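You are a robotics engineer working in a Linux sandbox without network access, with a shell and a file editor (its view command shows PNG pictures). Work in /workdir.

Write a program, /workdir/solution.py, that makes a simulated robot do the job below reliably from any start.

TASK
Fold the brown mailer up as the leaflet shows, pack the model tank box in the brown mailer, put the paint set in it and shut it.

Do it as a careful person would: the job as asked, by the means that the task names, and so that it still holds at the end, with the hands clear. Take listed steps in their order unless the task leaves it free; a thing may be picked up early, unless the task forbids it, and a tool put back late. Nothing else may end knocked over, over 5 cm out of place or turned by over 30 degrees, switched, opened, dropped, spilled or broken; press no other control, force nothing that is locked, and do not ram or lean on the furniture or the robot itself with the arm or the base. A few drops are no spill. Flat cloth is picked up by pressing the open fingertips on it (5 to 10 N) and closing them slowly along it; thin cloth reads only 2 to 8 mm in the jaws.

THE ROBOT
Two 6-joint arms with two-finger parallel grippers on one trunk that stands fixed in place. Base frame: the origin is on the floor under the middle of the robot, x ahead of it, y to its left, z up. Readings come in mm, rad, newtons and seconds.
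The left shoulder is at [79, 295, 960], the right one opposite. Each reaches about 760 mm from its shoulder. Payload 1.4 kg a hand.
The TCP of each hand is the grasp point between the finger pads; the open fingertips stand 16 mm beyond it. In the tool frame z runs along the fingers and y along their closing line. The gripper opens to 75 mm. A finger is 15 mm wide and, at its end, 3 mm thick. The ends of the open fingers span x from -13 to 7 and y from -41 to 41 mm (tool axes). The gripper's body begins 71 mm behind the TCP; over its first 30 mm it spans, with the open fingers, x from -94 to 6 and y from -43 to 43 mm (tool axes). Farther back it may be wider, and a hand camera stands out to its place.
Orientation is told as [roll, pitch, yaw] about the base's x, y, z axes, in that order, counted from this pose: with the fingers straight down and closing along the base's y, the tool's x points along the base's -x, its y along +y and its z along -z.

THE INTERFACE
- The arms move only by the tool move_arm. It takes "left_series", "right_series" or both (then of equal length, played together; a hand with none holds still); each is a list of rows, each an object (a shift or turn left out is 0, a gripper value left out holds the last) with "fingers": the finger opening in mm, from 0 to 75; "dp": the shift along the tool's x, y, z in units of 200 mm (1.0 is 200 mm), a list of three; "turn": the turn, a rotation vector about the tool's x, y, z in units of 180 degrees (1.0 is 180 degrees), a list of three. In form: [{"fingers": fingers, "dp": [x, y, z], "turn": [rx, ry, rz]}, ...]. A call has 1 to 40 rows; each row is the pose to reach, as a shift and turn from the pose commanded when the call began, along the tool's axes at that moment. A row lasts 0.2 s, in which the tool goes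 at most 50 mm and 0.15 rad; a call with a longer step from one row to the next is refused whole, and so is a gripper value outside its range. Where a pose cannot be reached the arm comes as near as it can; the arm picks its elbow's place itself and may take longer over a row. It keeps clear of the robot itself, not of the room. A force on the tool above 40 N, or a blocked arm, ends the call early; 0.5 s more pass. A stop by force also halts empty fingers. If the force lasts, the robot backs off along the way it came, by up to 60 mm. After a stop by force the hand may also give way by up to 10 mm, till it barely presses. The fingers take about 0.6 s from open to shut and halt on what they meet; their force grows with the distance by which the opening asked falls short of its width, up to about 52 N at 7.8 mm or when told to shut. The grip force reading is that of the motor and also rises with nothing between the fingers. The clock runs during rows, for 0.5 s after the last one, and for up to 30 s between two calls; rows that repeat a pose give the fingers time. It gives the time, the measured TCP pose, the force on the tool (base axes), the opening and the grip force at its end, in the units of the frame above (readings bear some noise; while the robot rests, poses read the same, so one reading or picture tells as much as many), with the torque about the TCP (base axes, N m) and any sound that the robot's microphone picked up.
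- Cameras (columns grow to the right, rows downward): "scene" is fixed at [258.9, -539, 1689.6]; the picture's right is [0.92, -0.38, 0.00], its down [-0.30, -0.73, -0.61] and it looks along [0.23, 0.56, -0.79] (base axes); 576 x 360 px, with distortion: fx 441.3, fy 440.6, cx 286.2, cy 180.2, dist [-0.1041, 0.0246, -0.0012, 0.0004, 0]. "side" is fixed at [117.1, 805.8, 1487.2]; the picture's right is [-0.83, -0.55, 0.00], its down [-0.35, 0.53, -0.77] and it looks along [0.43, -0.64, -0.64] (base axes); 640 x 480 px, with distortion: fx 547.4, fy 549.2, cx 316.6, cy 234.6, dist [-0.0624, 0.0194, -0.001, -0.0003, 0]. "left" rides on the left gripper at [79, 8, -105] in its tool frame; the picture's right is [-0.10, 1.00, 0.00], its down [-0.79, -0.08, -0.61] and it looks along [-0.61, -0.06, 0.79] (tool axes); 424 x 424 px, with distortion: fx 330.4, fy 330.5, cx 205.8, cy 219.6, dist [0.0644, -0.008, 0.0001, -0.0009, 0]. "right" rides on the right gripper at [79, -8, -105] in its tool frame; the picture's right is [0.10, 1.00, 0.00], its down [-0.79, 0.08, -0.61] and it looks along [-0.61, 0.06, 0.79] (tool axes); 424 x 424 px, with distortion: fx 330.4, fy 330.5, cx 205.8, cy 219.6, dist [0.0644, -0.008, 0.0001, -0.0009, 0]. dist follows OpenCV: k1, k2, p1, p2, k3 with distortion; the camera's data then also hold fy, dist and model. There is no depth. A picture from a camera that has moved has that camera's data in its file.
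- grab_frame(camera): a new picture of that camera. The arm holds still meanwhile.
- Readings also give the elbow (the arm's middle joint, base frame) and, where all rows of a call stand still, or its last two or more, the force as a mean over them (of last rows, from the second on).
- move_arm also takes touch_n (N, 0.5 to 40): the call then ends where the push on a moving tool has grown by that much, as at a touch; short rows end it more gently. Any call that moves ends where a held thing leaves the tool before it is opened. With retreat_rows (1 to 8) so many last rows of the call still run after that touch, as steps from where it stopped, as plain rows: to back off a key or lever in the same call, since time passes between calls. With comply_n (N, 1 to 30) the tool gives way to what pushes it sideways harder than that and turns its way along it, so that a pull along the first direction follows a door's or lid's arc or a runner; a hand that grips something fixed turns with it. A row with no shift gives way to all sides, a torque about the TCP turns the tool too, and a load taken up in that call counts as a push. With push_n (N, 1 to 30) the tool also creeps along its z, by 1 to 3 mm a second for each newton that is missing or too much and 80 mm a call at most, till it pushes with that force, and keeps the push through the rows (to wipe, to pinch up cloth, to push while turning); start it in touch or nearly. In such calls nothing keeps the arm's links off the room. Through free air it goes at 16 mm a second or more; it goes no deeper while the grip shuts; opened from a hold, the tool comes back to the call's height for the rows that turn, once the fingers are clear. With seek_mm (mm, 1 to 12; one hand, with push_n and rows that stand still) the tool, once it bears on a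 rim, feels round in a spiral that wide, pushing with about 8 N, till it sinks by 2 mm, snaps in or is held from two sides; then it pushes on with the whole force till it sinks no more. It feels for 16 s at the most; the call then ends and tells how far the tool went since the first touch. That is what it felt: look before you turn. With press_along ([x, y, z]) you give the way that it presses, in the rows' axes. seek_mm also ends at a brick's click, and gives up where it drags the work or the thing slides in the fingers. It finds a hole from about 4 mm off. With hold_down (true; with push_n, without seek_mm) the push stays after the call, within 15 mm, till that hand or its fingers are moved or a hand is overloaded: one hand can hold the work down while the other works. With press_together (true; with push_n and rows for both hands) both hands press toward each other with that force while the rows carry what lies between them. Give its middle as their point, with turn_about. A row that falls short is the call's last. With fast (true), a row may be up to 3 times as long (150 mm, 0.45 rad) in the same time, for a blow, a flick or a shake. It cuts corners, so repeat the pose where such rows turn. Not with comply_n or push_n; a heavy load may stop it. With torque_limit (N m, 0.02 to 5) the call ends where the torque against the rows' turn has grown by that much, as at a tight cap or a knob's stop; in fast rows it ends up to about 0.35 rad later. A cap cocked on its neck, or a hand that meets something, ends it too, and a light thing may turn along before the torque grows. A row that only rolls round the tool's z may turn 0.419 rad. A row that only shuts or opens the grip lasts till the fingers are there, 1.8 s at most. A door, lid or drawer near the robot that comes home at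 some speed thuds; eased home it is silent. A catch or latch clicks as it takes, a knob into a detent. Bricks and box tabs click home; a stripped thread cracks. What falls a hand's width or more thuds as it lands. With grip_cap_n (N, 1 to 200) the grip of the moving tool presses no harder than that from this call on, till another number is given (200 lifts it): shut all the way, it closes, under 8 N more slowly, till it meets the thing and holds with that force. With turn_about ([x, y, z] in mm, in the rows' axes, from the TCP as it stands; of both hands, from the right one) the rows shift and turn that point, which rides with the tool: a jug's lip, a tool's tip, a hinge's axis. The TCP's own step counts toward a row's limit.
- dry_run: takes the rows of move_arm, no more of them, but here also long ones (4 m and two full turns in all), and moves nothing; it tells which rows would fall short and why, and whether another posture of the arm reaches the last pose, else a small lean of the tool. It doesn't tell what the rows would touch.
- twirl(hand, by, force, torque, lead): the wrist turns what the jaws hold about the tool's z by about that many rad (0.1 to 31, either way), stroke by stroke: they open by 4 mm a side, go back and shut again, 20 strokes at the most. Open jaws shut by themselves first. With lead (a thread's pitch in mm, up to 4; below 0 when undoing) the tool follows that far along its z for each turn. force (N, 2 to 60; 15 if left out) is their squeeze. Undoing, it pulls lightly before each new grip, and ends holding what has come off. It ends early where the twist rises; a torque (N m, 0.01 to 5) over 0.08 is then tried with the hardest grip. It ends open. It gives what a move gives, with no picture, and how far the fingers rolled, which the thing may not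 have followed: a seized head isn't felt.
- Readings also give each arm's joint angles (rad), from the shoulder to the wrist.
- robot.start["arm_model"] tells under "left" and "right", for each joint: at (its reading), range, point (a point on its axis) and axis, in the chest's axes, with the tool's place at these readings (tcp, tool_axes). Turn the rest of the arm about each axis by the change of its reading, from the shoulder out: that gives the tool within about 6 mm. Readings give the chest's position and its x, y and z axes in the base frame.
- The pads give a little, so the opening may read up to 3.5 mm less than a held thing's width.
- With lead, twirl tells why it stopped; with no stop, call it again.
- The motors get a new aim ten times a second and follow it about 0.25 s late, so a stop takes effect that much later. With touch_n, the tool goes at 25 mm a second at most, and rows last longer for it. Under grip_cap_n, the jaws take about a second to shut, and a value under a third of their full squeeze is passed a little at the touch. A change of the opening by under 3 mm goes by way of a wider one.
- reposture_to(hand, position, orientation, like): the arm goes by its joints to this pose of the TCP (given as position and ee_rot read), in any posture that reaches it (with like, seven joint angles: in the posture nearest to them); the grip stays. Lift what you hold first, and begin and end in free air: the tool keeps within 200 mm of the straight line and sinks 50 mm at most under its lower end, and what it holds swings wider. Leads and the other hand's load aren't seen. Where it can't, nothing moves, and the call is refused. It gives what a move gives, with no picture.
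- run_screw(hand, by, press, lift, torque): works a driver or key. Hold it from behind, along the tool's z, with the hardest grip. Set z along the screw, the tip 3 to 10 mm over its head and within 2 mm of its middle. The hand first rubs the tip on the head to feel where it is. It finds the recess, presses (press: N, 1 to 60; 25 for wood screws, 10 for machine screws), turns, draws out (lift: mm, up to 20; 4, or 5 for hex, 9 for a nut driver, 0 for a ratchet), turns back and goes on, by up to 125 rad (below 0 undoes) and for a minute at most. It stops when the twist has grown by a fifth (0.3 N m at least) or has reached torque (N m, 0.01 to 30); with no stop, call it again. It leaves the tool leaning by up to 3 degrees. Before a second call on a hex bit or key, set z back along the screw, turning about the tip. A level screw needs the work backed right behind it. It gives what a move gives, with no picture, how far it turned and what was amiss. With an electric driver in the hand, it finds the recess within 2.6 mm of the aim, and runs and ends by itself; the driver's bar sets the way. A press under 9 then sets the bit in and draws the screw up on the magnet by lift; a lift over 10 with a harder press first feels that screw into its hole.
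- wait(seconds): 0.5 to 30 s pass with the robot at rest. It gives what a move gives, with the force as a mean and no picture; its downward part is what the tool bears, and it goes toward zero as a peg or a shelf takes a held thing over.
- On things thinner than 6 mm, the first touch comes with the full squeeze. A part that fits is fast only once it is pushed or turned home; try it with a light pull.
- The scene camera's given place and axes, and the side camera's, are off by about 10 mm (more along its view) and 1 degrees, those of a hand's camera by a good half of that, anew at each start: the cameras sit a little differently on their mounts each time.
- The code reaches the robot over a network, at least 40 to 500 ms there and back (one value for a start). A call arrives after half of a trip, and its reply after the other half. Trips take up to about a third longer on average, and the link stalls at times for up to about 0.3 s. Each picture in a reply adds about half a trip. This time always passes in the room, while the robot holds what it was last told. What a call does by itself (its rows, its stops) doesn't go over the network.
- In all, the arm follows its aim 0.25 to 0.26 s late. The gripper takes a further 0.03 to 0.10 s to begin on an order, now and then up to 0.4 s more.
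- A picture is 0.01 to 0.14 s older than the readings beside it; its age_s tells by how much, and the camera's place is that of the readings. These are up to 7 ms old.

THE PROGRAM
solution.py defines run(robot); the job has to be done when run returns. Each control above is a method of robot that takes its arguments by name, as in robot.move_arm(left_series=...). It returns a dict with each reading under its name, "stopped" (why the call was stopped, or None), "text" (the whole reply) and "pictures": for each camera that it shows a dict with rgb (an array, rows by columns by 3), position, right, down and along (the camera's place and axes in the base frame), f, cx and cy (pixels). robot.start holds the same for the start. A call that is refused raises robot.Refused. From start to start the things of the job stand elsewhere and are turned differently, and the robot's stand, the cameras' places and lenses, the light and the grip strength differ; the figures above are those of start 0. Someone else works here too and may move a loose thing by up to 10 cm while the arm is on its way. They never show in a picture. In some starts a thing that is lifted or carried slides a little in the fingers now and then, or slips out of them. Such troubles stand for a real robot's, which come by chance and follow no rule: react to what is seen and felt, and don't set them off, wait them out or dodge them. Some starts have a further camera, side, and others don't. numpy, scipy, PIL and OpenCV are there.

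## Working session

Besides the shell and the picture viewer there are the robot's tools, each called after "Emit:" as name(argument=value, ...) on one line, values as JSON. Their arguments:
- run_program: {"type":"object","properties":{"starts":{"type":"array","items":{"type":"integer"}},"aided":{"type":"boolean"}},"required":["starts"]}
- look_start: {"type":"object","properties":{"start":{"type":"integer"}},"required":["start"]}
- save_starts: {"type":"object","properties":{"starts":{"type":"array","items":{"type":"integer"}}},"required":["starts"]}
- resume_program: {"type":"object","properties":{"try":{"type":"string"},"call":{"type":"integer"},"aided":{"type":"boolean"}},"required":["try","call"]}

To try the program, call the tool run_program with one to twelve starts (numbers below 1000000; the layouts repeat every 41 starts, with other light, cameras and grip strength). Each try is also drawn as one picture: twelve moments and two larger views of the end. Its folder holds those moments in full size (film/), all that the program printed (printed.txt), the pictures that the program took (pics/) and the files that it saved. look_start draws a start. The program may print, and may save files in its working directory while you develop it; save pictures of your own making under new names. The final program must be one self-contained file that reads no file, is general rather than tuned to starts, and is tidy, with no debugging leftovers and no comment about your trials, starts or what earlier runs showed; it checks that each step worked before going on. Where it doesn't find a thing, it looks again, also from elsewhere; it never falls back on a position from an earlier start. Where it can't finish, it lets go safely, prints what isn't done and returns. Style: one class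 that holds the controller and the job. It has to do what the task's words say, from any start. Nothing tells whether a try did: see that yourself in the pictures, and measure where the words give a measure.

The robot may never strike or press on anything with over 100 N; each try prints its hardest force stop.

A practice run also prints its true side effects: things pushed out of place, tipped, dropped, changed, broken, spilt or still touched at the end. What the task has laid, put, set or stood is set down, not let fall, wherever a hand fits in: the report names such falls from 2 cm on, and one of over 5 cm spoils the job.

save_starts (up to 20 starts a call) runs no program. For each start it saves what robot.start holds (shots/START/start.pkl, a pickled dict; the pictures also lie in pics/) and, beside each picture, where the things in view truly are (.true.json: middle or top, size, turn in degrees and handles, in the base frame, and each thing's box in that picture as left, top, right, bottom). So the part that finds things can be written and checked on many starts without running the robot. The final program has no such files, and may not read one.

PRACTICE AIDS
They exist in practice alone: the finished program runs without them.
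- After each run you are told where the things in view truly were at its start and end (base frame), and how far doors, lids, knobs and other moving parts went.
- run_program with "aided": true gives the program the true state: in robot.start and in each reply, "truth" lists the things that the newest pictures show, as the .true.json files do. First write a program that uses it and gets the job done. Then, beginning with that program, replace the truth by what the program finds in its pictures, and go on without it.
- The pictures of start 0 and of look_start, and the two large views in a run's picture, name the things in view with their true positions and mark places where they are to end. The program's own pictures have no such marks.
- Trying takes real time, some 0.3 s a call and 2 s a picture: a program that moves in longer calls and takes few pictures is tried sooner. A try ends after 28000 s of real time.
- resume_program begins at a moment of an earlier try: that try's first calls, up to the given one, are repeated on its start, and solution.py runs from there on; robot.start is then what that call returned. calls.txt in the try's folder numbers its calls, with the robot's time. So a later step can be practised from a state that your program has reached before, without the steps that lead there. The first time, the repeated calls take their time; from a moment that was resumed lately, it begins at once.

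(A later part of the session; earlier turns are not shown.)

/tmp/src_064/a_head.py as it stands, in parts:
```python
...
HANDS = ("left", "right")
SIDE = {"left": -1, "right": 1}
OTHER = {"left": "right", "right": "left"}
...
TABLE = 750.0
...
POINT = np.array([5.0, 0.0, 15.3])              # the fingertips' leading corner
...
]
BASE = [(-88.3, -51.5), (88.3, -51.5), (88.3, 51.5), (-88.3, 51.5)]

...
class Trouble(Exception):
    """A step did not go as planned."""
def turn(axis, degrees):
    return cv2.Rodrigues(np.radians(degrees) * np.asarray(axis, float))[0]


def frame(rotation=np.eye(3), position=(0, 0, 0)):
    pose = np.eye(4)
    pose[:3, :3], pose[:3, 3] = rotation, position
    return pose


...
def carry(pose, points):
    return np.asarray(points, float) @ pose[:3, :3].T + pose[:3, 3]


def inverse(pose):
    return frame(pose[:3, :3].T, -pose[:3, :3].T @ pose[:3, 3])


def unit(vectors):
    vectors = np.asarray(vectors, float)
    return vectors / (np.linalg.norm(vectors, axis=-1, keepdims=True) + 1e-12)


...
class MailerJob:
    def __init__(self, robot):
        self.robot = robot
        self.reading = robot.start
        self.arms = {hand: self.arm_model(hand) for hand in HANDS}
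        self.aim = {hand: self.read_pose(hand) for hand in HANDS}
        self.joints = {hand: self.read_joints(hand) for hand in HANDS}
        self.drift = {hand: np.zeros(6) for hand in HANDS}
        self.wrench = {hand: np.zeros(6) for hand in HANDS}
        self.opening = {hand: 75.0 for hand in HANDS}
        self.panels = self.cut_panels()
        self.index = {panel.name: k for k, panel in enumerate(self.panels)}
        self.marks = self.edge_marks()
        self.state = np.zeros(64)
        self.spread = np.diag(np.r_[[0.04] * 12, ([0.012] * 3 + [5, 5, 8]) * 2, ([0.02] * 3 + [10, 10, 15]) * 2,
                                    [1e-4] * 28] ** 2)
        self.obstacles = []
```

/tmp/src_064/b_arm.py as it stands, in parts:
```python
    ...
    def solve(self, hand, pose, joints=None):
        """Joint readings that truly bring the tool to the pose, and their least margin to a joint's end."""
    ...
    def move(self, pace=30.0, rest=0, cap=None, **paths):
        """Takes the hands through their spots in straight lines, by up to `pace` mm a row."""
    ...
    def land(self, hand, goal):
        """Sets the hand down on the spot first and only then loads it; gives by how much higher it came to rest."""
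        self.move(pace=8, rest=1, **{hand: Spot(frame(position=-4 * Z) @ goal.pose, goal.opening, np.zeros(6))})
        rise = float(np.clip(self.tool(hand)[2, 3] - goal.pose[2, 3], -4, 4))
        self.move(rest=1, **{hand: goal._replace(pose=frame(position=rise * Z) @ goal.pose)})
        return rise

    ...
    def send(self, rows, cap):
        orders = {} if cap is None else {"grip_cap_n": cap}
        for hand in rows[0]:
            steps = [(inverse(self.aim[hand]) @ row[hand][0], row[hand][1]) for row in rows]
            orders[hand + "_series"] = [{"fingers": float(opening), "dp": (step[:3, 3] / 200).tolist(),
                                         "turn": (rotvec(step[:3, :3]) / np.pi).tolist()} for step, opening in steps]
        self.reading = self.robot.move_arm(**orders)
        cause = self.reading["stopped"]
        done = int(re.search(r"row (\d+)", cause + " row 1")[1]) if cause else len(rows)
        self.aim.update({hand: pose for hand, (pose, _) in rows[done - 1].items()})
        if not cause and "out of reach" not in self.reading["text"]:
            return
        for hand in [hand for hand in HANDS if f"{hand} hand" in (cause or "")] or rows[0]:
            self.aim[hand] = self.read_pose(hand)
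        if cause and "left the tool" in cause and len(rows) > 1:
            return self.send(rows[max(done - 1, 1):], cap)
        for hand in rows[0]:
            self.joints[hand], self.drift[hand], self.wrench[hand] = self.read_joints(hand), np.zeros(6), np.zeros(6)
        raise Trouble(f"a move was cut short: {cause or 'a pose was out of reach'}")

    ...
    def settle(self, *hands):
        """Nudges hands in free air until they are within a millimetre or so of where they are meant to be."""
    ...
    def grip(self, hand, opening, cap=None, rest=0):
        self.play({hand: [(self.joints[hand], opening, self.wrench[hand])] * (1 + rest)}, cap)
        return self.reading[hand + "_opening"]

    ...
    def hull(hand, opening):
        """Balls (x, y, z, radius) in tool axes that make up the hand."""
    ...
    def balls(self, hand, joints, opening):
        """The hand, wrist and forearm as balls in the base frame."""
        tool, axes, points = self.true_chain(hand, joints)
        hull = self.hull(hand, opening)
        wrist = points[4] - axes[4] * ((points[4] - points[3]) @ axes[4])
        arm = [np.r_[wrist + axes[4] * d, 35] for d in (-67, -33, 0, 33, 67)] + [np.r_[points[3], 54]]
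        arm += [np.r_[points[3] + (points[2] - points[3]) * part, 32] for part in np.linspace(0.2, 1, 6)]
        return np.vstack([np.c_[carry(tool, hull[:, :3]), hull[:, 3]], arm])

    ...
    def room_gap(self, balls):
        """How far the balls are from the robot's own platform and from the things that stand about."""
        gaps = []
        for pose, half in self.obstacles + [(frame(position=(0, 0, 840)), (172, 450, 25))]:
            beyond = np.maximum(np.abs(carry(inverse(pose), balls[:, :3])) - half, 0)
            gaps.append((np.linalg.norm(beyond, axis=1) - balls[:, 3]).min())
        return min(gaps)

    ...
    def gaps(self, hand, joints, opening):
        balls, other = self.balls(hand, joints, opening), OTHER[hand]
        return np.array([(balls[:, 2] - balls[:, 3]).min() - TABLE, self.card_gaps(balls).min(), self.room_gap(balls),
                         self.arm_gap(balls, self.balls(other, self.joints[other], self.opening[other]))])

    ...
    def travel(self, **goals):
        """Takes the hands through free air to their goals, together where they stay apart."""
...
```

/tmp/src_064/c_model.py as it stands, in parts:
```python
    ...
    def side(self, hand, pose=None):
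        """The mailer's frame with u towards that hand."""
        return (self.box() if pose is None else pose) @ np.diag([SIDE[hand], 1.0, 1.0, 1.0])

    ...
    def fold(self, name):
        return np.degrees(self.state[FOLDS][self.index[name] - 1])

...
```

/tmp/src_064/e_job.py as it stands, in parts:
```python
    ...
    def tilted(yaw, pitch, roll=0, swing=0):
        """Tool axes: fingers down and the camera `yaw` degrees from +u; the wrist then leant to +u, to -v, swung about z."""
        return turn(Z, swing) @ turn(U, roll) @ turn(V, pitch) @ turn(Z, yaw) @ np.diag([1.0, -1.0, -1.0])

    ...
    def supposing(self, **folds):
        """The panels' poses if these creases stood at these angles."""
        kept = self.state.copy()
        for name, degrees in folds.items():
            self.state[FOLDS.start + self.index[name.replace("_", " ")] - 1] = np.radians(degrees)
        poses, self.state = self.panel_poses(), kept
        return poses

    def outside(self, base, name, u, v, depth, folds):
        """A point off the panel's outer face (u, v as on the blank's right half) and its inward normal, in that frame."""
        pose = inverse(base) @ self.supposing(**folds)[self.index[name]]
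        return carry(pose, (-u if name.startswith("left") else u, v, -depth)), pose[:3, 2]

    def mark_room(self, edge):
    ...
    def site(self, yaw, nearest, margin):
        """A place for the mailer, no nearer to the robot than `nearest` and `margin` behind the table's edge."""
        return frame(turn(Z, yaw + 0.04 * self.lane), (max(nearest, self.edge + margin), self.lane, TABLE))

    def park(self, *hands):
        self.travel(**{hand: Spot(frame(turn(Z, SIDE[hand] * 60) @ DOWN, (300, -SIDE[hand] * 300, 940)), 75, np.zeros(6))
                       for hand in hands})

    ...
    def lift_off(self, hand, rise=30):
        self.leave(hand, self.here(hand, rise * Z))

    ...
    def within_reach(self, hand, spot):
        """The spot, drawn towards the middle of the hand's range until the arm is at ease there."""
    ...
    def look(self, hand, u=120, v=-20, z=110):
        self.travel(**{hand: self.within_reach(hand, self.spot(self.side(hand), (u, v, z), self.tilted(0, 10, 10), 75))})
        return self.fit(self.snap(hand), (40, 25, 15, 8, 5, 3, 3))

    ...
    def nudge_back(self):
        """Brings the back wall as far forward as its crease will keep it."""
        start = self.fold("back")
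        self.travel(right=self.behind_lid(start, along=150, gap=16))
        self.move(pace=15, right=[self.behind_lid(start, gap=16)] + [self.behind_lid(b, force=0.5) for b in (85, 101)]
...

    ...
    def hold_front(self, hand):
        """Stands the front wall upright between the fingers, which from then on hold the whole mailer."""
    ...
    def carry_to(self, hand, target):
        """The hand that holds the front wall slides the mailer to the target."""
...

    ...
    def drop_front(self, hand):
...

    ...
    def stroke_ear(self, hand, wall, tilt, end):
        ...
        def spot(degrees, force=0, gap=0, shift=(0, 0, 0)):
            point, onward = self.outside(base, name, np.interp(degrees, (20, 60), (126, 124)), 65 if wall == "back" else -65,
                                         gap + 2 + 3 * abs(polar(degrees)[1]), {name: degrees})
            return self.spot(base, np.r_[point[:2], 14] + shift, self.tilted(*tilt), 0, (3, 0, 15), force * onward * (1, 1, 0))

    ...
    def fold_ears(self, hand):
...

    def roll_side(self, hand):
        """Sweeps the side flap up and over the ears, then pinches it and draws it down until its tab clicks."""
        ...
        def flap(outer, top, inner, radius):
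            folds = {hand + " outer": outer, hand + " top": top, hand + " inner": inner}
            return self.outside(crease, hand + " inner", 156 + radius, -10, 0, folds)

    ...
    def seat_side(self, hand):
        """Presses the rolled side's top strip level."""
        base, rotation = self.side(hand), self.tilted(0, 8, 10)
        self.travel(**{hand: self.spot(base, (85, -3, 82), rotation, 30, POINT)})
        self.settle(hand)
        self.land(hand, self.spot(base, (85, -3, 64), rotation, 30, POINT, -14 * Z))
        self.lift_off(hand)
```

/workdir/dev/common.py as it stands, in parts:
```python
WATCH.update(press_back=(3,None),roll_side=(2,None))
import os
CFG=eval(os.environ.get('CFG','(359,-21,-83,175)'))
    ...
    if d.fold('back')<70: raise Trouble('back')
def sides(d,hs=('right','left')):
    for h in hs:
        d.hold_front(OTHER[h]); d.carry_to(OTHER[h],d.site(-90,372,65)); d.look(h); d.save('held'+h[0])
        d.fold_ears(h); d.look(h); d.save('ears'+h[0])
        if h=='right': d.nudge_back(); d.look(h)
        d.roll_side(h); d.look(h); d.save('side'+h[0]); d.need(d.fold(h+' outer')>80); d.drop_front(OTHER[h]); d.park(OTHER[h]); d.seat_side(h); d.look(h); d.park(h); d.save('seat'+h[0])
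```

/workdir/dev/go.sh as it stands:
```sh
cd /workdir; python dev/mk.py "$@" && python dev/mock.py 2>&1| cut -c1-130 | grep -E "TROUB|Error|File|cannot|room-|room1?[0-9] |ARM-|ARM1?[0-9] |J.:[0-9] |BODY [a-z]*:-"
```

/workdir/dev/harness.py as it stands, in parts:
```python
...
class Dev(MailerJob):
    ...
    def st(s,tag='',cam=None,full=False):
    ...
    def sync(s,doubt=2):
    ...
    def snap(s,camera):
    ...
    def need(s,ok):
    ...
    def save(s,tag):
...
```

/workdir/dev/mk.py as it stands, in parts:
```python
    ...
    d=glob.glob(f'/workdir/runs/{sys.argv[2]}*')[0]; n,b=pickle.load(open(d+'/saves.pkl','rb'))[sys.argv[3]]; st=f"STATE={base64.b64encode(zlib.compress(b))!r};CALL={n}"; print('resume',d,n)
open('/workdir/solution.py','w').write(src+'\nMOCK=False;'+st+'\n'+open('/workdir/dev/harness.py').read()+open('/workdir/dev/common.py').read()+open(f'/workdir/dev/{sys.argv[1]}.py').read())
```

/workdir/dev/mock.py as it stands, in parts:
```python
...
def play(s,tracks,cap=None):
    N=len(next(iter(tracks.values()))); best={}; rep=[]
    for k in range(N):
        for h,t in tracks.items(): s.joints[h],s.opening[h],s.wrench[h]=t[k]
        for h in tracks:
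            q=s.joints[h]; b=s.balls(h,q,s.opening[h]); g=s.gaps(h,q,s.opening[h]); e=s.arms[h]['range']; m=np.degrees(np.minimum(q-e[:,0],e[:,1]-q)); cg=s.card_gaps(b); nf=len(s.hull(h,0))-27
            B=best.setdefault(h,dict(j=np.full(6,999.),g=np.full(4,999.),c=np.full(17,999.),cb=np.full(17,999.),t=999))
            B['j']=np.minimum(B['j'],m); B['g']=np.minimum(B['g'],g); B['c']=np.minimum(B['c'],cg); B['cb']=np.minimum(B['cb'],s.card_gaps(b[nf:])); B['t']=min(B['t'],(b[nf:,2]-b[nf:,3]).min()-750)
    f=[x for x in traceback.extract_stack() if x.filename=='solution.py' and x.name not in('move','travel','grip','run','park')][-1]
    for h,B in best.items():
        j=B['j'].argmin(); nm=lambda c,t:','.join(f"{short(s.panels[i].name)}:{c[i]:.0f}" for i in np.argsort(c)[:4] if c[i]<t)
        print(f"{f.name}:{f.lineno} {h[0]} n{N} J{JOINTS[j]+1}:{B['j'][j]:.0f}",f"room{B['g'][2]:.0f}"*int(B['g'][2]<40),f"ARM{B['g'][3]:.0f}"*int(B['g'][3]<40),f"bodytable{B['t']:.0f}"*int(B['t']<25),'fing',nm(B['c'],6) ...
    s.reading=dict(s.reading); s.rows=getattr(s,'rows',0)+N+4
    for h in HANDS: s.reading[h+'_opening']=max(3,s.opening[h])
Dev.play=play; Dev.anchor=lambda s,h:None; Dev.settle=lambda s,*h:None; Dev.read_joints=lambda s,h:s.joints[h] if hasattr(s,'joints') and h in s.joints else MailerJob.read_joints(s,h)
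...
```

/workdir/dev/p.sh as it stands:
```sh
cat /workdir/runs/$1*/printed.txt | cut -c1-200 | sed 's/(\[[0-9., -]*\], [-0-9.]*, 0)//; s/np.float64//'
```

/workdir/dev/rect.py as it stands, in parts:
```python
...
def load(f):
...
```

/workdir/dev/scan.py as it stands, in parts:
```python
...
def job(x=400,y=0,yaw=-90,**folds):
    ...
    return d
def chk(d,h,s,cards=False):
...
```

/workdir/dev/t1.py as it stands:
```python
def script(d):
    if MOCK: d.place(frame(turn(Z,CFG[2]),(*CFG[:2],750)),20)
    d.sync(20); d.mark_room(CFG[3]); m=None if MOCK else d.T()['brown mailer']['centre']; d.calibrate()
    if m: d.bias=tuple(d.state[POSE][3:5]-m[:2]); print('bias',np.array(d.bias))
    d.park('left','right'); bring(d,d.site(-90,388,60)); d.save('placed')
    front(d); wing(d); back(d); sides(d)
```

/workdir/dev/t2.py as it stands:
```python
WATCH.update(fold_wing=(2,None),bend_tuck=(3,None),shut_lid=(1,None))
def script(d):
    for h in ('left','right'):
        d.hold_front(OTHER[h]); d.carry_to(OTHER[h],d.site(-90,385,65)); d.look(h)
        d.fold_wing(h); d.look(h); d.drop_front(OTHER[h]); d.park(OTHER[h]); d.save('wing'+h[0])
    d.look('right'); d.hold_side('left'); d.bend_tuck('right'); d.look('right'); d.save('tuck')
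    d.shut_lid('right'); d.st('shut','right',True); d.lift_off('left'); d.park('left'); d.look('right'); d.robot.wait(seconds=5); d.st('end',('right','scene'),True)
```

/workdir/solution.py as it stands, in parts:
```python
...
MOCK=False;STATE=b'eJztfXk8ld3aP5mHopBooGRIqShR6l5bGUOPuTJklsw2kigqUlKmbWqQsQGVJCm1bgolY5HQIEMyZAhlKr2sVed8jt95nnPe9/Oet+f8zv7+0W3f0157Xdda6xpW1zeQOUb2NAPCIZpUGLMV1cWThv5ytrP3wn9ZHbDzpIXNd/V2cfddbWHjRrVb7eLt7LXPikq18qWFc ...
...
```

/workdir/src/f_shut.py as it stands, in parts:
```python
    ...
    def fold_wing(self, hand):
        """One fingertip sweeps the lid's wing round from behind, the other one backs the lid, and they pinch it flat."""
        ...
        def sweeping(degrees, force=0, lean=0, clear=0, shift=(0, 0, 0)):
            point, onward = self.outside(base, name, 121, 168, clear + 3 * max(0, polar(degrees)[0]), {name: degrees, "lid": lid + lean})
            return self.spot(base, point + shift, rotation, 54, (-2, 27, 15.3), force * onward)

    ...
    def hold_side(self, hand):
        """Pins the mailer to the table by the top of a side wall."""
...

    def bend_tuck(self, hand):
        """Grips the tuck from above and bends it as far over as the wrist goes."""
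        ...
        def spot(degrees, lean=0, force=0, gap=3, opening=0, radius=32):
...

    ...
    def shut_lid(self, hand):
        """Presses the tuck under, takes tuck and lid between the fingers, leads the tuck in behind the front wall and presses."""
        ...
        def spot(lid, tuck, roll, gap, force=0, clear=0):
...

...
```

```bash
cd /workdir && python - <<'E'
import re
s=open('src/e_job.py').read()
s=s.replace('''    def outside(self, base, name, u, v, depth, folds):
        """A point off the panel's outer face (u, v as on the blank's right half) and its inward normal, in that frame."""
        pose = inverse(base) @ self.supposing(**folds)[self.index[name]]
        return carry(pose, (-u if name.startswith("left") else u, v, -depth)), pose[:3, 2]
''','''    def outside(self, hand, name, u, v, depth, folds, base=None):
        """A point off the panel's outer face (u, v as on the blank, u towards the hand) and its inward normal."""
        pose = inverse(self.side(hand) if base is None else base) @ self.supposing(**folds)[self.index[name]]
        return carry(pose, (SIDE[hand] * u, v, -depth)), pose[:3, 2]
''')
s=s.replace("self.outside(base, name, np.interp","self.outside(hand, name, np.interp")
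s=s.replace('self.outside(crease, hand + " inner", 156 + radius, -10, 0, folds)','self.outside(hand, hand + " inner", 156 + radius, -10, 0, folds, crease)')
open('src/e_job.py','w').write(s)
s=open('src/f_shut.py').read()
s=s.replace("self.outside(base,","self.outside(hand,")
open('src/f_shut.py','w').write(s)
s=open('dev/t2.py').read()
s=s.replace("d.site(-90,385,65)","d.site(-90-8*SIDE[h],378,65)").replace("d.robot.wait(seconds=5);","MOCK or d.robot.wait(seconds=5);")
open('dev/t2.py','w').write(s)
s=open('dev/mock.py').read()
s=s.replace("s.reading[h+'_opening']=max(3,s.opening[h])","s.reading[h+'_opening']=max(3,s.opening[h]); s.reading[h+'_grip_force']=50")
open('dev/mock.py','w').write(s)
E
python dev/mk.py t2 064_start6 seatl && python dev/mock.py | cut -c1-150 | grep -vE "^(hold_front|set_down|leave|drop_front|check_grip)"
```

```text
resume /workdir/runs/064_start6 297
carry_to:890 r n1 J4:43    fing front:-2 
carry_to:892 r n2 J4:47    fing front:-3 
look:1105 l n7 J5:27    fing  
fold_wing:992 l n16 J6:27    fing  
fold_wing:993 l n3 J6:28    fing  
fold_wing:996 l n12 J6:29    fing lw:-3 
fold_wing:997 l n9 J6:34    fing tuck:-9,lid:-4,lw:-4 | BODY tuck:8,lw:11
fold_wing:998 l n6 J6:37    fing tuck:-9,lid:-4,lw:-3 | BODY tuck:8,lw:11
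fold_wing:999 l n13 J6:31    fing tuck:-9,lid:-4,lw:-3 | BODY tuck:8,lw:10
look:1105 l n16 J6:31    fing  
script:1161 r n8 J5:19    fing  
== checkpoint wingl call 297
carry_to:890 l n1 J4:48    fing front:-2 
carry_to:892 l n3 J4:50    fing front:-5 
look:1105 r n6 J5:25    fing  
fold_wing:992 r n16 J6:24    fing  
fold_wing:993 r n3 J6:24    fing  
fold_wing:996 r n11 J6:25    fing rw:-3 
fold_wing:997 r n9 J6:29    fing tuck:-9,lid:-4,rw:-3 | BODY tuck:8,rw:11
fold_wing:998 r n6 J6:32    fing tuck:-9,lid:-4,rw:-3 | BODY tuck:8,rw:10
fold_wing:999 r n13 J6:27    fing tuck:-9,lid:-4,rw:-3 | BODY tuck:8,rw:10
look:1105 r n17 J6:26    fing  
script:1161 l n14 J5:4    fing  
== checkpoint wingr call 297
look:1105 r n2 J5:48    fing  
hold_side:1005 l n9 J5:27    fing  
hold_side:1006 l n2 J6:39    fing  
land:216 l n3 J6:39    fing lt:-2,lfe:-0,lo:0,li:1 
land:218 l n3 J6:39    fing lt:-2,lfe:-0,lo:0,li:1 
bend_tuck:1019 r n16 J5:6    fing  
bend_tuck:1020 r n4 J5:28    fing  
bend_tuck:1022 r n4 J5:36    fing tuck:-2 
bend_tuck:1026 r n18 J5:17    fing tuck:-6,lid:-3 | BODY rw:7
bend_tuck:1027 r n5 J4:26    fing tuck:-4,lid:-2 | BODY rw:13
bend_tuck:1028 r n3 J4:34    fing  
bend_tuck:1029 r n2 J4:34    fing  
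look:1105 r n16 J5:30    fing  
== checkpoint tuck call 297
shut_lid:1047 r n16 J5:11    fing  
shut_lid:1049 r n25 J5:18    fing tuck:-8,lid:-3 | BODY tuck:12
shut_lid:1051 r n11 J4:43    fing  
script:1163 l n9 J5:22    fing  
look:1105 r n4 J5:48    fing  
```

Emit:
resume_program(try="runs/064_start6", call=297, aided=true)

```text
start 6: the program ran to its end; ended at 510 s after 10 calls; force stops 0; side effects: none; picture: runs/065_start6/film.png
truly, at the start (base frame, mm): brown mailer middle [359.0, -21.0, 751.0], turned -83.0 degrees; model tank box middle [369.0, 354.0, 760.0], turned -59.0 degrees; brown mailer inside top [363.0, -20.0, 753.0], turned -83.0 degrees; paint set middle [631.0, -86.0, 758.0], turned -169.0 degrees; brown mailer left wall top middle [342.0, 131.0, 751.0], turned to -0.0 degrees (shut 90.0, open 0.0); brown mailer right front ear middle [292.0, -137.0, 751.0], turned to -0.0 degrees (shut 90.0, open 0.0); brown mailer left inner wall middle [338.0, 164.0, 751.0], turned to -0.0 degrees (shut 90.0, open 0.0); brown mailer left outer wall middle [346.0, 97.0, 751.0], turned to 0.0 degrees (shut 90.0, open 0.0); brown mailer right outer wall middle [373.0, -139.0, 751.0], turned to 0.0 degrees (shut 90.0, open 0.0); brown mailer left front ear middle [267.0, 77.0, 751.0], turned to -0.0 degrees (shut 90.0, open 0.0); brown mailer front wall middle [278.0, -30.0, 751.0], turned to 0.0 degrees (shut 90.0, open 0.0); brown mailer right wall top middle [377.0, -173.0, 751.0], turned to -0.0 degrees (shut 90.0, open 0.0); brown mailer right inner wall middle [381.0, -206.0, 751.0], turned to -0.0 degrees (shut 90.0, open 0.0); brown mailer left back ear middle [427.0, 95.0, 751.0], turned to 0.0 degrees (shut 90.0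, open 0.0); brown mailer right back ear middle [452.0, -119.0, 751.0], turned to 0.0 degrees (shut 90.0, open 0.0); brown mailer back wall middle [441.0, -12.0, 751.0], turned to -0.0 degrees (shut 90.0, open 0.0)
truly, at the end (base frame, mm): brown mailer middle [371.0, -35.0, 753.0], turned -87.0 degrees; model tank box middle [369.0, 354.0, 760.0], turned -59.0 degrees; brown mailer inside top [375.0, -35.0, 754.0], turned -87.0 degrees; paint set middle [651.0, -100.0, 758.0], turned -163.0 degrees; brown mailer front wall middle [289.0, -39.0, 757.0], turned to 11.4 degrees (shut 90.0, open 0.0); brown mailer right front ear middle [296.0, -146.0, 757.0], turned to 0.0 degrees (shut 90.0, open 0.0); brown mailer right outer wall middle [376.0, -154.0, 753.0], turned to 0.0 degrees (shut 90.0, open 0.0); brown mailer right wall top middle [378.0, -187.0, 753.0], turned to -0.1 degrees (shut 90.0, open 0.0); brown mailer back wall middle [453.0, -31.0, 756.0], turned to 2.2 degrees (shut 90.0, open 0.0); brown mailer left front ear middle [285.0, 69.0, 757.0], turned to 0.6 degrees (shut 90.0, open 0.0); brown mailer right back ear middle [456.0, -138.0, 756.0], turned to 0.0 degrees (shut 90.0, open 0.0); brown mailer left outer wall middle [365.0, 84.0, 753.0], turned to 0.4 degrees (shut 90.0, open 0.0); brown mailer right inner wall middle [380.0, -220.0, 753.0], turned to -0.1 degrees (shut 90.0, open 0.0); brown mailer left wall top middle [363.0, 118.0, 753.0], turned to -0.1 degrees (shut 90.0, open 0.0); brown mailer left back ear middle [446.0, 77.0, 756.0], turned to 1.3 degrees (shut 90.0, open 0.0); brown mailer lid middle [532.0, -27.0, 762.0], turned to 2.3 degrees (shut 90.0, open 0.0)
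truly, parts that move: brown mailer left wall top turns from 90 (shut) to 0 (open) degrees: -0 at the start, -0.4 to 0.5 on the way, -0.1 at the end; brown mailer right front ear turns from 90 (shut) to 0 (open) degrees: -0 at the start, -0 to -0 on the way, 0 at the end; brown mailer left inner wall turns from 90 (shut) to 0 (open) degrees: -0 at the start, -0 to 0.5 on the way, 0.2 at the end; brown mailer left outer wall turns from 90 (shut) to 0 (open) degrees: 0 at the start, 0 to 1.7 on the way, 0.4 at the end; brown mailer right outer wall turns from 90 (shut) to 0 (open) degrees: 0 at the start, 0 to 0.8 on the way, 0 at the end; brown mailer left front ear turns from 90 (shut) to 0 (open) degrees: -0 at the start, -0 to 0.6 on the way, 0.6 at the end; brown mailer front wall turns from 90 (shut) to 0 (open) degrees: 0 at the start, 0 to 14.3 on the way, 11.4 at the end; brown mailer right wall top turns from 90 (shut) to 0 (open) degrees: -0 at the start, -0.1 to -0 on the way, -0.1 at the end
  reposture 298
  reposture 299
TROUBLE the right hand missed the front wall
  File "solution.py", line 1160, in script
    d.hold_front(OTHER[h]); d.carry_to(OTHER[h],d.site(-90-8*SIDE[h],378,65)); d.look(h)
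    ~~~~~~~~~~~~^^^^^^^^^^
  File "solution.py", line 885, in hold_front
    self.check_grip(hand, "the front wall")
    ~~~~~~~~~~~~~~~^^^^^^^^^^^^^^^^^^^^^^^^
  File "solution.py", line 691, in check_grip
    raise Trouble(f"the {hand} hand missed {what}")

[307 t510] at trouble front=11 back=2 lid=2 x=371 y=-35 yaw=-87
real s 16
```

```bash
cd /workdir; sh dev/p.sh 064_start20 | head -12; head -5 runs/065_start6/calls.txt | cut -c1-200; for n in 30 40 50 58 70 78; do grep -E "^ *$n[ .:]" runs/064_start6/calls.txt | cut -c1-100; grep -E "^ *$n[ .:]" runs/065_start6/calls.txt | cut -c1-100; done; ls runs/065_start6
```

```text
bias [0.7 2.9]
[25 t42] LOOK bring x=378 y=31 yaw=-93
== checkpoint placed call 26
[36 t58] rest front=7 x=386
[46 t70] rest front=14 x=392
[55 t82] rest front=25 x=394
== checkpoint pried call 55
[77 t117] LOOK front front=66 x=364
== checkpoint front call 78
[92 t137] LOOK wing front=89 x=361 y=29 yaw=-99
[103 t158]  front=66 rw=28 x=364
[113 t182] LOOK wing back=34
1 4.0 s move_arm
2 4.1 s grab_frame
3 4.7 s grab_frame
4 8.6 s move_arm
5 8.7 s grab_frame
30 52.1 s move_arm
30 51.7 s move_arm
40 66.4 s move_arm
40 65.8 s move_arm
50 78.2 s grab_frame
50 77.5 s grab_frame
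58 90.0 s grab_frame
58 89.3 s grab_frame
70 110.6 s move_arm
70 109.6 s move_arm
78 121.8 s grab_frame
78 120.8 s grab_frame
calls.txt
film
film.png
log.pkl
pics
printed.txt
read.pkl
saves.pkl
solution.py
```

View /workdir/runs/065_start6/film.png

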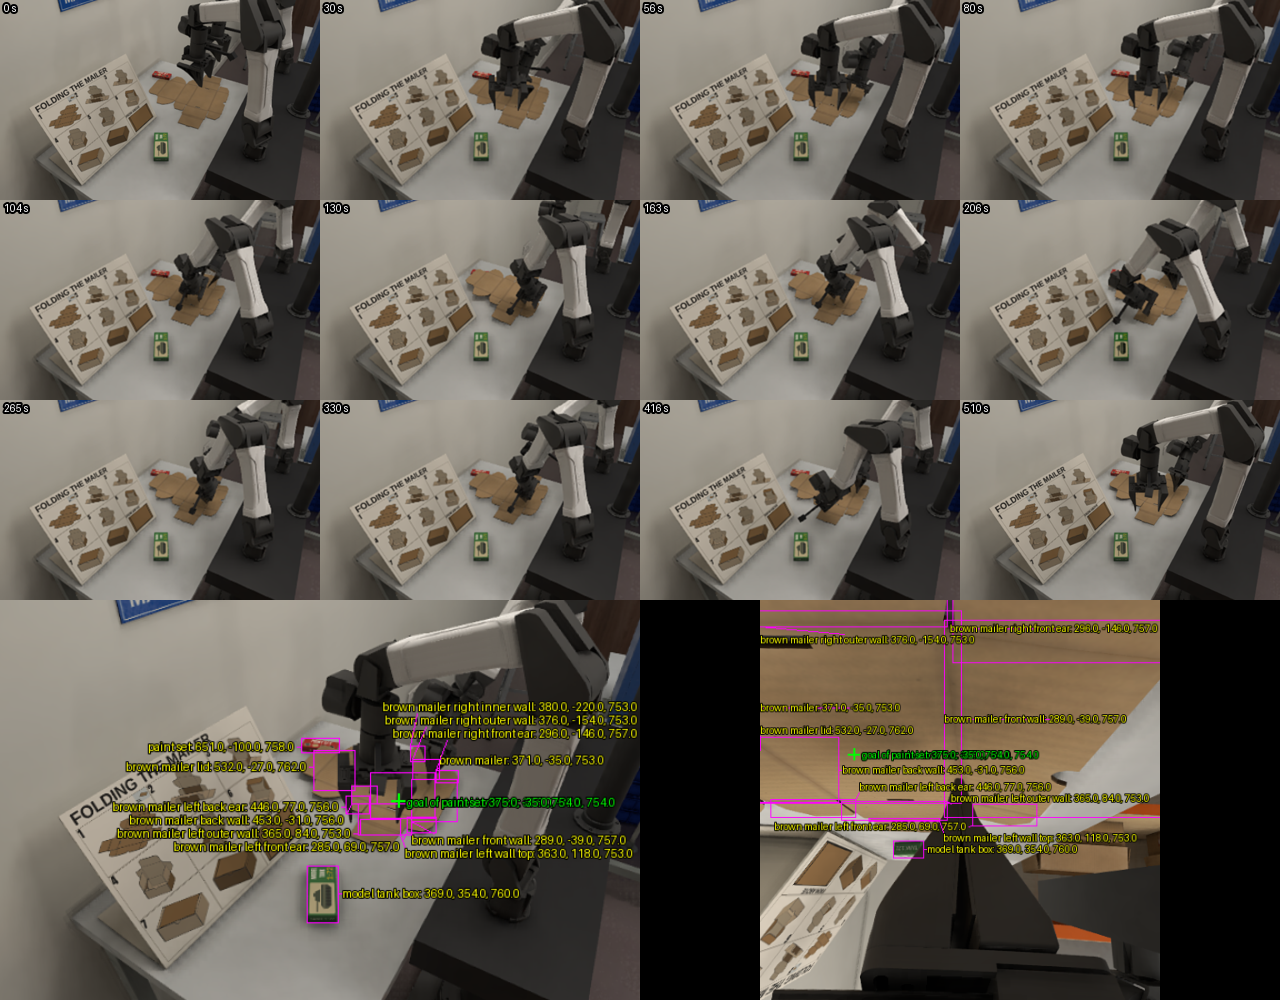

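```bash
cd /workdir && cat > dev/s24.py <<'E'
exec(open('/workdir/dev/scan.py').read())
F=dict(front=90,back=90,rfe=90,lfe=90,rbe=90,lbe=90,ro=90,lo=90,rt=87,lt=87,ri=93,li=93)
for x,lane in ((372,0),(372,90),(410,-105)):
  for yaw in (-90,-70,-55,-40):
    out=[]
    for pitch in (0,10,20,30,40):
        d=job(x,lane,yaw,**F)
        s=d.spot(d.side('left'),(0,1,7),d.tilted(0,pitch),58,POINT); out.append('%d:'%pitch+chk(d,'left',s))
    print(x,lane,yaw,' | '.join(out))
for x,lane in ((372,0),(372,90),(410,-105)):
  for yaw in (-90,-110,-125):
    out=[]
    for pitch in (0,10,20,30,40,50):
        d=job(x,lane,yaw,**F)
        s=d.spot(d.side('right'),(0,1,28),d.tilted(0,pitch),50,POINT); out.append('%d:'%pitch+chk(d,'right',s))
    print('R',x,lane,yaw,' | '.join(out))
L=pickle.load(open('/workdir/dev/lay.pkl','rb'))
for k,(M,Lf,T,P) in sorted(L.items()):
    f=lambda t:'(%d,%d %d)'%(*t['centre'][:2],t['yaw']) if t else None
    print(k,f(M),'T',f(T),'P',f(P),'L',f(Lf))
E
python dev/s24.py
```

```text
372 0 -90 0:J5:35 tuck-10 | 10:J5:48 tuck-33 | 20:J5:59 tuck-34 | 30:J6:65 tuck-35 | 40:J6:56 tuck-35
372 0 -70 0:J5:33 tuck1 | 10:J5:49 tuck-14 | 20:J5:65 tuck-15 | 30:J4:64 tuck-15 | 40:J4:53 tuck-15
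372 0 -55 0:J5:32 lid6 | 10:J5:50 tuck3 | 20:J5:68 tuck1 | 30:J4:62 tuck1 | 40:J4:50 tuck2
372 0 -40 0:J5:32 rw6 | 10:J5:50 lid6 | 20:J5:68 lid6 | 30:J4:61 lid6 | 40:J4:49 lid6
372 90 -90 0:J5:46 tuck-18 | 10:J5:55 tuck-33 | 20:J7:61 tuck-31 | 30:J4:58 tuck-29 | 40:J6:52 tuck-28
372 90 -70 0:J5:44 lid-4 | 10:J5:57 tuck-24 | 20:J4:61 tuck-25 | 30:J4:51 tuck-26 | 40:J4:42 tuck-27
372 90 -55 0:J5:43 tuck4 | 10:J5:59 tuck-8 | 20:J4:59 tuck-10 | 30:J4:48 tuck-10 | 40:J4:37 tuck-10
372 90 -40 0:J5:43 lid6 | 10:J5:59 lid6 | 20:J4:58 lid6 | 30:J4:46 lid6 | 40:J4:35 lid6
410 -105 -90 0:NOIK | 10:NOIK | 20:J5:40 tuck-29 | 30:J5:57 tuck-30 | 40:J6:60 tuck-29
410 -105 -70 0:NOIK | 10:NOIK | 20:J5:46 tuck-9 | 30:J2:66 tuck-9 | 40:J2:71 tuck-8
410 -105 -55 0:NOIK | 10:NOIK | 20:J5:48 lid6 | 30:J2:67 lid6 | 40:J2:72 lid6
410 -105 -40 0:NOIK | 10:NOIK | 20:J5:48 tuck4 | 30:J2:67 lw5 | 40:J2:72 lw4
R 372 0 -90 0:J5:31 tuck-8 | 10:J5:44 tuck-28 | 20:J5:56 tuck-23 | 30:J6:65 tuck-22 | 40:J6:56 tuck-27 | 50:J6:47 tab22 tuck-25
R 372 0 -110 0:J5:29 tuck2 | 10:J5:46 tuck-9 | 20:J5:62 tuck-9 | 30:J4:65 tuck-6 | 40:J4:54 tuck-7 | 50:J4:45 tab22 tuck-9
R 372 0 -125 0:J5:29 lid6 | 10:J5:47 lid6 | 20:J5:64 lid6 | 30:J4:63 lid6 | 40:J4:51 lid6 | 50:J4:40 tab22 lid6
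R 372 90 -90 0:NOIK | 10:J5:30 tuck-22 | 20:J5:47 tuck-19 | 30:J5:62 tuck-16 | 40:J6:61 tuck-19 | 50:J6:53 tab22 tuck-20
R 372 90 -110 0:NOIK | 10:J5:31 tuck-1 | 20:J5:52 tuck-1 | 30:J5:71 tuck1 | 40:J4:71 tuck1 | 50:J4:60 tab22 tuck-0
R 372 90 -125 0:NOIK | 10:J5:32 lid6 | 20:J5:53 lid6 | 30:J5:73 lid6 | 40:J4:69 lid6 | 50:J4:57 tab22 lid6
R 410 -105 -90 0:J5:39 tuck-20 | 10:J5:47 tuck-29 | 20:J5:54 tuck-25 | 30:J7:54 tuck-25 | 40:J6:50 tuck-25 | 50:J6:40 tab22 tuck-14
R 410 -105 -110 0:J5:37 tuck-5 | 10:J5:50 tuck-24 | 20:J5:62 tuck-20 | 30:J4:60 tuck-19 | 40:J4:51 tuck-23 | 50:J4:44 tab22 tuck-23
R 410 -105 -125 0:J5:36 tuck2 | 10:J5:51 tuck-9 | 20:J5:66 tuck-8 | 30:J4:56 tuck-6 | 40:J4:46 tuck-7 | 50:J4:36 tab22 tuck-9
0 (451,-37 -124) T (397,373 -110) P (744,-78 180) L (661,434 -89)
1 (441,35 -84) T (449,315 -140) P (556,-229 -12) L None
2 (356,-88 -91) T (424,237 -168) P (584,-287 -34) L None
3 (349,-78 -59) T (423,310 -158) P (614,-260 -13) L None
4 (454,-48 -87) T (373,231 65) P (659,-290 70) L (621,332 -93)
5 (470,-118 -70) T (468,260 -98) P (662,-249 88) L None
6 (359,-21 -83) T (369,354 -59) P (631,-86 -169) L None
7 (444,130 -117) T (403,473 -8) P (569,-124 -10) L None
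8 (349,1 -99) T (409,294 -100) P (493,-244 148) L None
9 (456,76 -101) T (555,393 -166) P (767,-129 140) L None
10 (328,-25 -118) T (384,339 44) P (599,-282 -118) L None
11 (391,108 -103) T (483,381 -79) P (536,-116 102) L None
12 (363,-13 -88) T (434,338 78) P (593,-220 4) L (665,378 -86)
13 (471,-92 -74) T (521,225 -25) P (644,-257 29) L None
14 (458,8 -67) T (633,314 -71) P (773,-122 55) L None
15 (352,-45 -82) T (354,335 98) P (644,-171 157) L None
16 (387,73 -100) T (291,315 15) P (561,-141 175) L (605,436 -91)
17 (345,-36 -87) T (398,228 156) P (651,-258 27) L (635,336 -87)
18 (483,-31 14) T (381,296 -120) P (682,-157 89) L None
19 (419,-96 -88) T (452,211 92) P (593,-261 10) L None
20 (353,33 -95) T (427,425 -105) P (647,-105 141) L None
21 (466,30 14) T (483,345 -40) P (528,-206 119) L None
22 (470,-41 -77) T (453,366 20) P (648,-216 38) L None
23 (367,-165 -83) T (512,138 85) P (607,-278 28) L (683,263 -87)
24 (417,3 -70) T (519,394 -165) P (603,-148 140) L None
25 (330,101 -98) T (378,413 142) P (457,-197 173) L (645,435 -90)
26 (336,17 -71) T (270,345 -109) P (478,-173 -99) L (580,418 -97)
27 (312,-88 -83) T (442,224 -57) P (496,-279 17) L (631,339 -89)
28 (321,99 -81) T (403,352 -113) P (583,-114 66) L None
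29 (502,38 67) T (522,400 42) P (778,-221 106) L None
30 (289,29 -111) T (376,435 -77) P (573,-122 -64) L (625,371 -85)
31 (452,117 -95) T (474,398 135) P (605,-96 8) L None
32 (367,-10 -92) T (440,268 -35) P (568,-231 -57) L None
33 (305,57 -99) T (446,275 -77) P (481,-174 -151) L None
34 (411,-54 -78) T (521,312 136) P (679,-205 -18) L None
35 (354,-37 -105) T (408,240 -61) P (419,-288 33) L None
36 (421,-121 -85) T (446,348 60) P (650,-277 6) L None
37 (462,-80 -56) T (450,283 -81) P (669,-209 -153) L None
38 (396,11 150) T (373,271 12) P (514,-253 -61) L None
39 (486,66 -101) T (392,362 78) P (750,-150 178) L None
40 (379,-60 -82) T (448,194 -66) P (546,-227 -6) L (625,312 -86)
```

```bash
cd /workdir && python - <<'E'
s=open('src/a_head.py').read()
s=s.replace('''BASE = [(-88.3''','''TANK, PAINTS = "model tank box", "paint set"
SIZE = {TANK: np.array([125.0, 54.0, 21.0]), PAINTS: np.array([100.0, 44.0, 17.0])}
BASE = [(-88.3''')
s=s.replace('''        self.obstacles = []
''','''        self.obstacles = []
        self.things = {}
        self.load = {hand: np.zeros((0, 4)) for hand in HANDS}
        self.clicks = 0
''')
open('src/a_head.py','w').write(s)
s=open('src/b_arm.py').read()
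s=s.replace('''        cause = self.reading["stopped"]
''','''        cause = self.reading["stopped"]
        self.clicks += "click" in (self.reading.get("heard") or "")
''')
s=s.replace("        hull = self.hull(hand, opening)\n","        hull = np.vstack([self.load[hand], self.hull(hand, opening)])\n")
s=s.replace('''        for pose, half in self.obstacles + [(frame(position=(0, 0, 840)), (172, 450, 25))]:
''','''        things = [(pose @ frame(position=SIZE[name] * Z / 2), SIZE[name] / 2) for name, pose in self.things.items()]
        for pose, half in self.obstacles + things + [(frame(position=(0, 0, 840)), (172, 450, 25))]:
''')
open('src/b_arm.py','w').write(s)
s=open('src/e_job.py').read()
s=s.replace("base, rotation = self.side(hand), self.tilted(0, 8, 10)","base, rotation = self.side(hand), self.tilted(0, 25)")
s=s.replace("self.spot(base, (85, -3, 82), rotation, 30, POINT)","self.spot(base, (85, -3, 82), rotation, 24, (6, 0, 15.3))").replace("self.spot(base, (85, -3, 64), rotation, 30, POINT, -14 * Z)","self.spot(base, (85, -3, 64), rotation, 24, (6, 0, 15.3), -14 * Z)")
open('src/e_job.py','w').write(s)
E
cat > src/f_pack.py <<'E'

    # ------------------------------------------------------------------ the contents

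    def facing(self, hand, point):
        """A frame at the point with u towards the hand's shoulder."""
        way = (self.arms[hand]["points"][0] - point) * SIDE[hand]
        return self.side(hand, frame(turn(Z, np.degrees(np.arctan2(way[1], way[0]))), point))

    def view_thing(self, hand, name):
        base = self.facing(hand, self.things[name][:3, 3])
        self.travel(**{hand: self.within_reach(hand, self.spot(base, (110, 0, 110), self.tilted(0, 15), 75))})
        return self.snap(hand)

    def choose_grasp(self, hand, name):
        """The frame (u along the thing) and the pitch at which the hand can take it across its middle, if any."""
        pose, options = self.things.pop(name), []
        for pitch in (20, 30, 10, 40):
            for flip in (0, 180):
                base = self.side(hand, pose @ frame(turn(Z, flip)))
                poses = [self.spot(base, z * Z, self.tilted(0, pitch), 75, POINT).pose for z in (4, 50)]
                found = [self.solve(hand, pose) for pose in poses]
                clear = min(self.gaps(hand, joints, 75)[1:].min() for joints, _ in found)
                options.append((min(min(margin for _, margin in found) - 0.15, (clear - 4) / 40, 0.2), base, pitch))
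        self.things[name] = pose
        score, base, pitch = max(options, key=lambda option: option[0])
        return (base, pitch) if score > 0 else None

    def pull_thing(self, hand, name, target):
        """Slides the thing to the target under two fingertips."""
        start, top = self.things[name][:3, 3], SIZE[name] * Z
        first, last = self.facing(hand, start), self.facing(hand, target)
        pitch = next((pitch for pitch in (25, 35, 45, 55) if self.solve(
            hand, self.spot(first, top + 25 * Z, self.tilted(0, pitch), 22, POINT).pose)[1] > 0.2), 62)
        rotation = self.tilted(0, pitch)
        self.travel(**{hand: self.spot(first, top + 25 * Z, rotation, 22, POINT)})
        top = top + Z * self.land(hand, self.spot(first, top, rotation, 22, POINT, -7 * Z))
        pull = 3.2 * unit(-carry(inverse(last), start))
        self.move(pace=12, rest=1, **{hand: self.spot(last, top, rotation, 22, POINT, pull - 7 * Z)})
        self.lift_off(hand)
        self.things[name] = frame(self.things[name][:3, :3], target)

    def pick(self, hand, name, base, pitch):
        def spot(z, opening):
            return self.spot(base, z * Z, self.tilted(0, pitch), opening, POINT)

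        self.travel(**{hand: spot(50, 75)})
        self.move(pace=12, **{hand: spot(30, 75)})
        self.settle(hand)
        self.move(pace=8, **{hand: spot(4, 75)})
        self.settle(hand)
        self.grip(hand, 0, cap=22, rest=4)
        self.move(pace=10, **{hand: spot(45, 0)})
        if abs(self.reading[hand + "_opening"] - SIZE[name][1]) > 6:
            raise Trouble(f"the {hand} hand missed the {name}")
        length, width, height = SIZE[name]
        corners = [(u * (length - height) / 2, v * (width - height) / 2, height / 2) for u in np.linspace(-1, 1, 5) for v in (-1, 1)]
        self.load[hand] = np.c_[carry(inverse(spot(4, 0).pose) @ base, corners), np.full(10, 0.7 * height)]
        del self.things[name]

    def put(self, hand, name, base, point, pitch):
        """Lowers the held thing until it stands at the point, and lets go."""
        width = SIZE[name][1]

        def spot(z, opening=0, press=0):
            return self.spot(base, point + (z + 4) * Z, self.tilted(0, pitch), opening, POINT, -press * Z)

        rim = 74 - point[2] if point[2] else 20
        self.travel(**{hand: spot(rim + 10)})
        self.move(**{hand: spot(rim)})
        self.settle(hand)
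        self.move(pace=10, rest=1, **{hand: [spot(8), spot(-3, press=1.5)]})
        if abs(self.reading[hand + "_opening"] - width) > 6:
            raise Trouble(f"the {name} slipped out of the {hand} hand")
        self.grip(hand, width + 9, cap=200, rest=2)
        self.load[hand] = np.zeros((0, 4))
        self.move(pace=12, **{hand: [spot(2, width + 9), spot(rim + 5, width + 9)]})
E
cat >> dev/harness.py <<'E'
def _thing(s,hand,name):
    s.view_thing(hand,name)
    if MOCK: return
    t=s.T().get(name); print('thing',name,t and (t['centre'],t['yaw'],t['tilt']))
    if t: s.things[name]=frame(turn(Z,t['yaw']),(t['centre'][0]+s.bias[0],t['centre'][1]+s.bias[1],TABLE))
def _inbox(s):
    if MOCK: return
    T=s.T(); m=T['brown mailer']; B=inverse(frame(turn(Z,m['yaw']),m['centre']))
    for n in SIZE:
        if n in T: print('in box',n,carry(B,T[n]['centre']).round(),(T[n]['yaw']-m['yaw']+90)%180-90,T[n]['tilt'])
Dev.thing=_thing; Dev.inbox=_inbox
E
python - <<'E'
s=open('/workdir/dev/common.py').read()
s=s[:s.index('def sides')]+'''def sides(d,hs=('right','left')):
    for h in hs:
        d.hold_front(OTHER[h]); d.carry_to(OTHER[h],d.site(-90,372,65)); d.look(h); d.save('held'+h[0])
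        d.fold_ears(h); d.look(h); d.save('ears'+h[0])
        if h=='right': d.nudge_back(); d.look(h)
        c=d.clicks; d.roll_side(h)
        for k in range(3):
            d.seat_side(h); d.look(h)
            if MOCK or d.clicks>c: break
        d.need(MOCK or d.clicks>c); d.drop_front(OTHER[h]); d.park(OTHER[h]); d.save('side'+h[0])
def pack(d):
    for h,name,z in (('left',TANK,3),('right',PAINTS,24)):
        d.park(OTHER[h]); d.hold_front(h); b=d.facing(h,d.site(-90,385,110)[:3,3]); d.carry_to(h,d.side(h,b)@frame(turn(Z,SIDE[h]*8))); d.drop_front(h); d.look(h)
        d.thing(h,name); g=d.choose_grasp(h,name)
        if g is None:
            p=d.things[name][:3,3]; d.pull_thing(h,name,np.array([470,p[1],TABLE])); d.thing(h,name); g=d.choose_grasp(h,name); d.need(g)
        d.pick(h,name,*g); d.put(h,name,d.side(h),np.array([0,1,z]),g[1]); d.look(h,60,0,150); d.inbox(); d.save('put'+h[0])
def wings(d):
    for h in ('left','right'):
        d.hold_front(OTHER[h]); d.carry_to(OTHER[h],d.site(-90-8*SIDE[h],378,65)); d.look(h)
        for k in range(2):
            d.fold_wing(h); d.look(h)
            if d.fold(h+' wing')>85: break
        d.drop_front(OTHER[h]); d.park(OTHER[h]); d.save('wing'+h[0])
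def shut(d):
    d.look('right'); d.hold_side('left'); d.bend_tuck('right'); d.look('right'); d.save('tuck')
    for k in range(2):
        d.shut_lid('right'); d.look('right')
        if d.fold('lid')>80: break
    d.lift_off('left'); d.park('left'); d.look('right'); MOCK or d.robot.wait(seconds=5); d.st('end',('right','scene'),True)
'''
s=s.replace("WATCH.update(press_back=(3,None),roll_side=(2,None))","WATCH.update(fold_wing=(3,None),bend_tuck=(3,None),shut_lid=(1,None))")
open('/workdir/dev/common.py','w').write(s)
s=open('/workdir/dev/t1.py').read()
s=s.replace("    d.sync(20); d.mark_room","""    for n,p in ((TANK,(CFG[0],CFG[1]+375,750)),(PAINTS,(640,CFG[1]-200,750))):
        t=None if MOCK else d.T().get(n); d.things[n]=frame(turn(Z,t['yaw']),(*t['centre'][:2],750)) if t else frame(turn(Z,60),p)
    d.sync(20); d.mark_room""").replace("sides(d)","sides(d); pack(d); wings(d); shut(d)")
open('/workdir/dev/t1.py','w').write(s)
E
sh dev/go.sh t1; python dev/mock.py | cut -c1-140 | sed -n '/checkpoint sidel/,/checkpoint putr/p' | grep -vE "^(set_down|leave|drop_front|check_grip)";  python dev/mock.py | grep -A3 seat_side
```

```text
stroke_ear:926 l n4 J6:48 room18   fing lbe:0 
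roll_side:954 l n3 J4:33 room10  bodytable24 fing  
roll_side:956 l n3 J4:31 room10  bodytable24 fing li:-0 
pick:1030 l n2 J4:45 room14   fing  
pick:1032 l n4 J4:43 room10   fing  
pick:1034 l n5 J4:43 room-2   fing  
pick:1035 l n5 J4:43 room-2   fing  
TROUBLE the left hand missed the model tank box
  File "solution.py", line 1282, in script
  File "solution.py", line 1261, in pack
  File "solution.py", line 1037, in pick
== checkpoint sidel call 0
pack:1257 r n2 J5:22    fing  
hold_front:885 l n5 J4:52    fing  
hold_front:886 l n4 J4:46    fing front:4 
hold_front:889 l n3 J4:45    fing front:4 
hold_front:890 l n13 J4:45    fing front:-2 
carry_to:897 l n1 J4:50    fing front:-2 
carry_to:899 l n6 J4:46    fing li:-5,front:-4,lt:-4,lo:-3 
look:1188 l n7 J5:45    fing  
view_thing:994 l n14 J4:32    fing  
pick:1029 l n9 J4:34 room31   fing  
pick:1030 l n2 J4:45 room14   fing  
pick:1032 l n4 J4:43 room10   fing  
pick:1034 l n5 J4:43 room-2   fing  
pick:1035 l n5 J4:43 room-2   fing  
TROUBLE the left hand missed the model tank box
  File "solution.py", line 1282, in script
    front(d); wing(d); back(d); sides(d); pack(d); wings(d); shut(d)
                                          ~~~~^^^
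  File "solution.py", line 1261, in pack
    d.pick(h,name,*g); d.put(h,name,d.side(h),np.array([0,1,z]),g[1]); d.look(h,60,0,150); d.inbox(); d.save('put'+h[0])
    ~~~~~~^^^^^^^^^^^
  File "solution.py", line 1037, in pick
    raise Trouble(f"the {hand} hand missed the {name}")

seat_side:980 r n19 J5:44    fing  
land:221 r n4 J5:54    fing rt:-1,ro:0,ri:0,rfe:5 
land:223 r n3 J5:57    fing rt:-1,ro:0,ri:0,rfe:5 
leave:228 r n6 J5:51    fing rt:-1,ro:0,ri:0,rfe:5 
--
seat_side:980 l n19 J5:44    fing  
land:221 l n4 J5:54    fing lt:-1,lo:0,li:0,lfe:5 
land:223 l n3 J5:57    fing lt:-1,lo:0,li:0,lfe:5 
leave:228 l n5 J5:51    fing lt:-1,lo:0,li:0,lfe:5 
```

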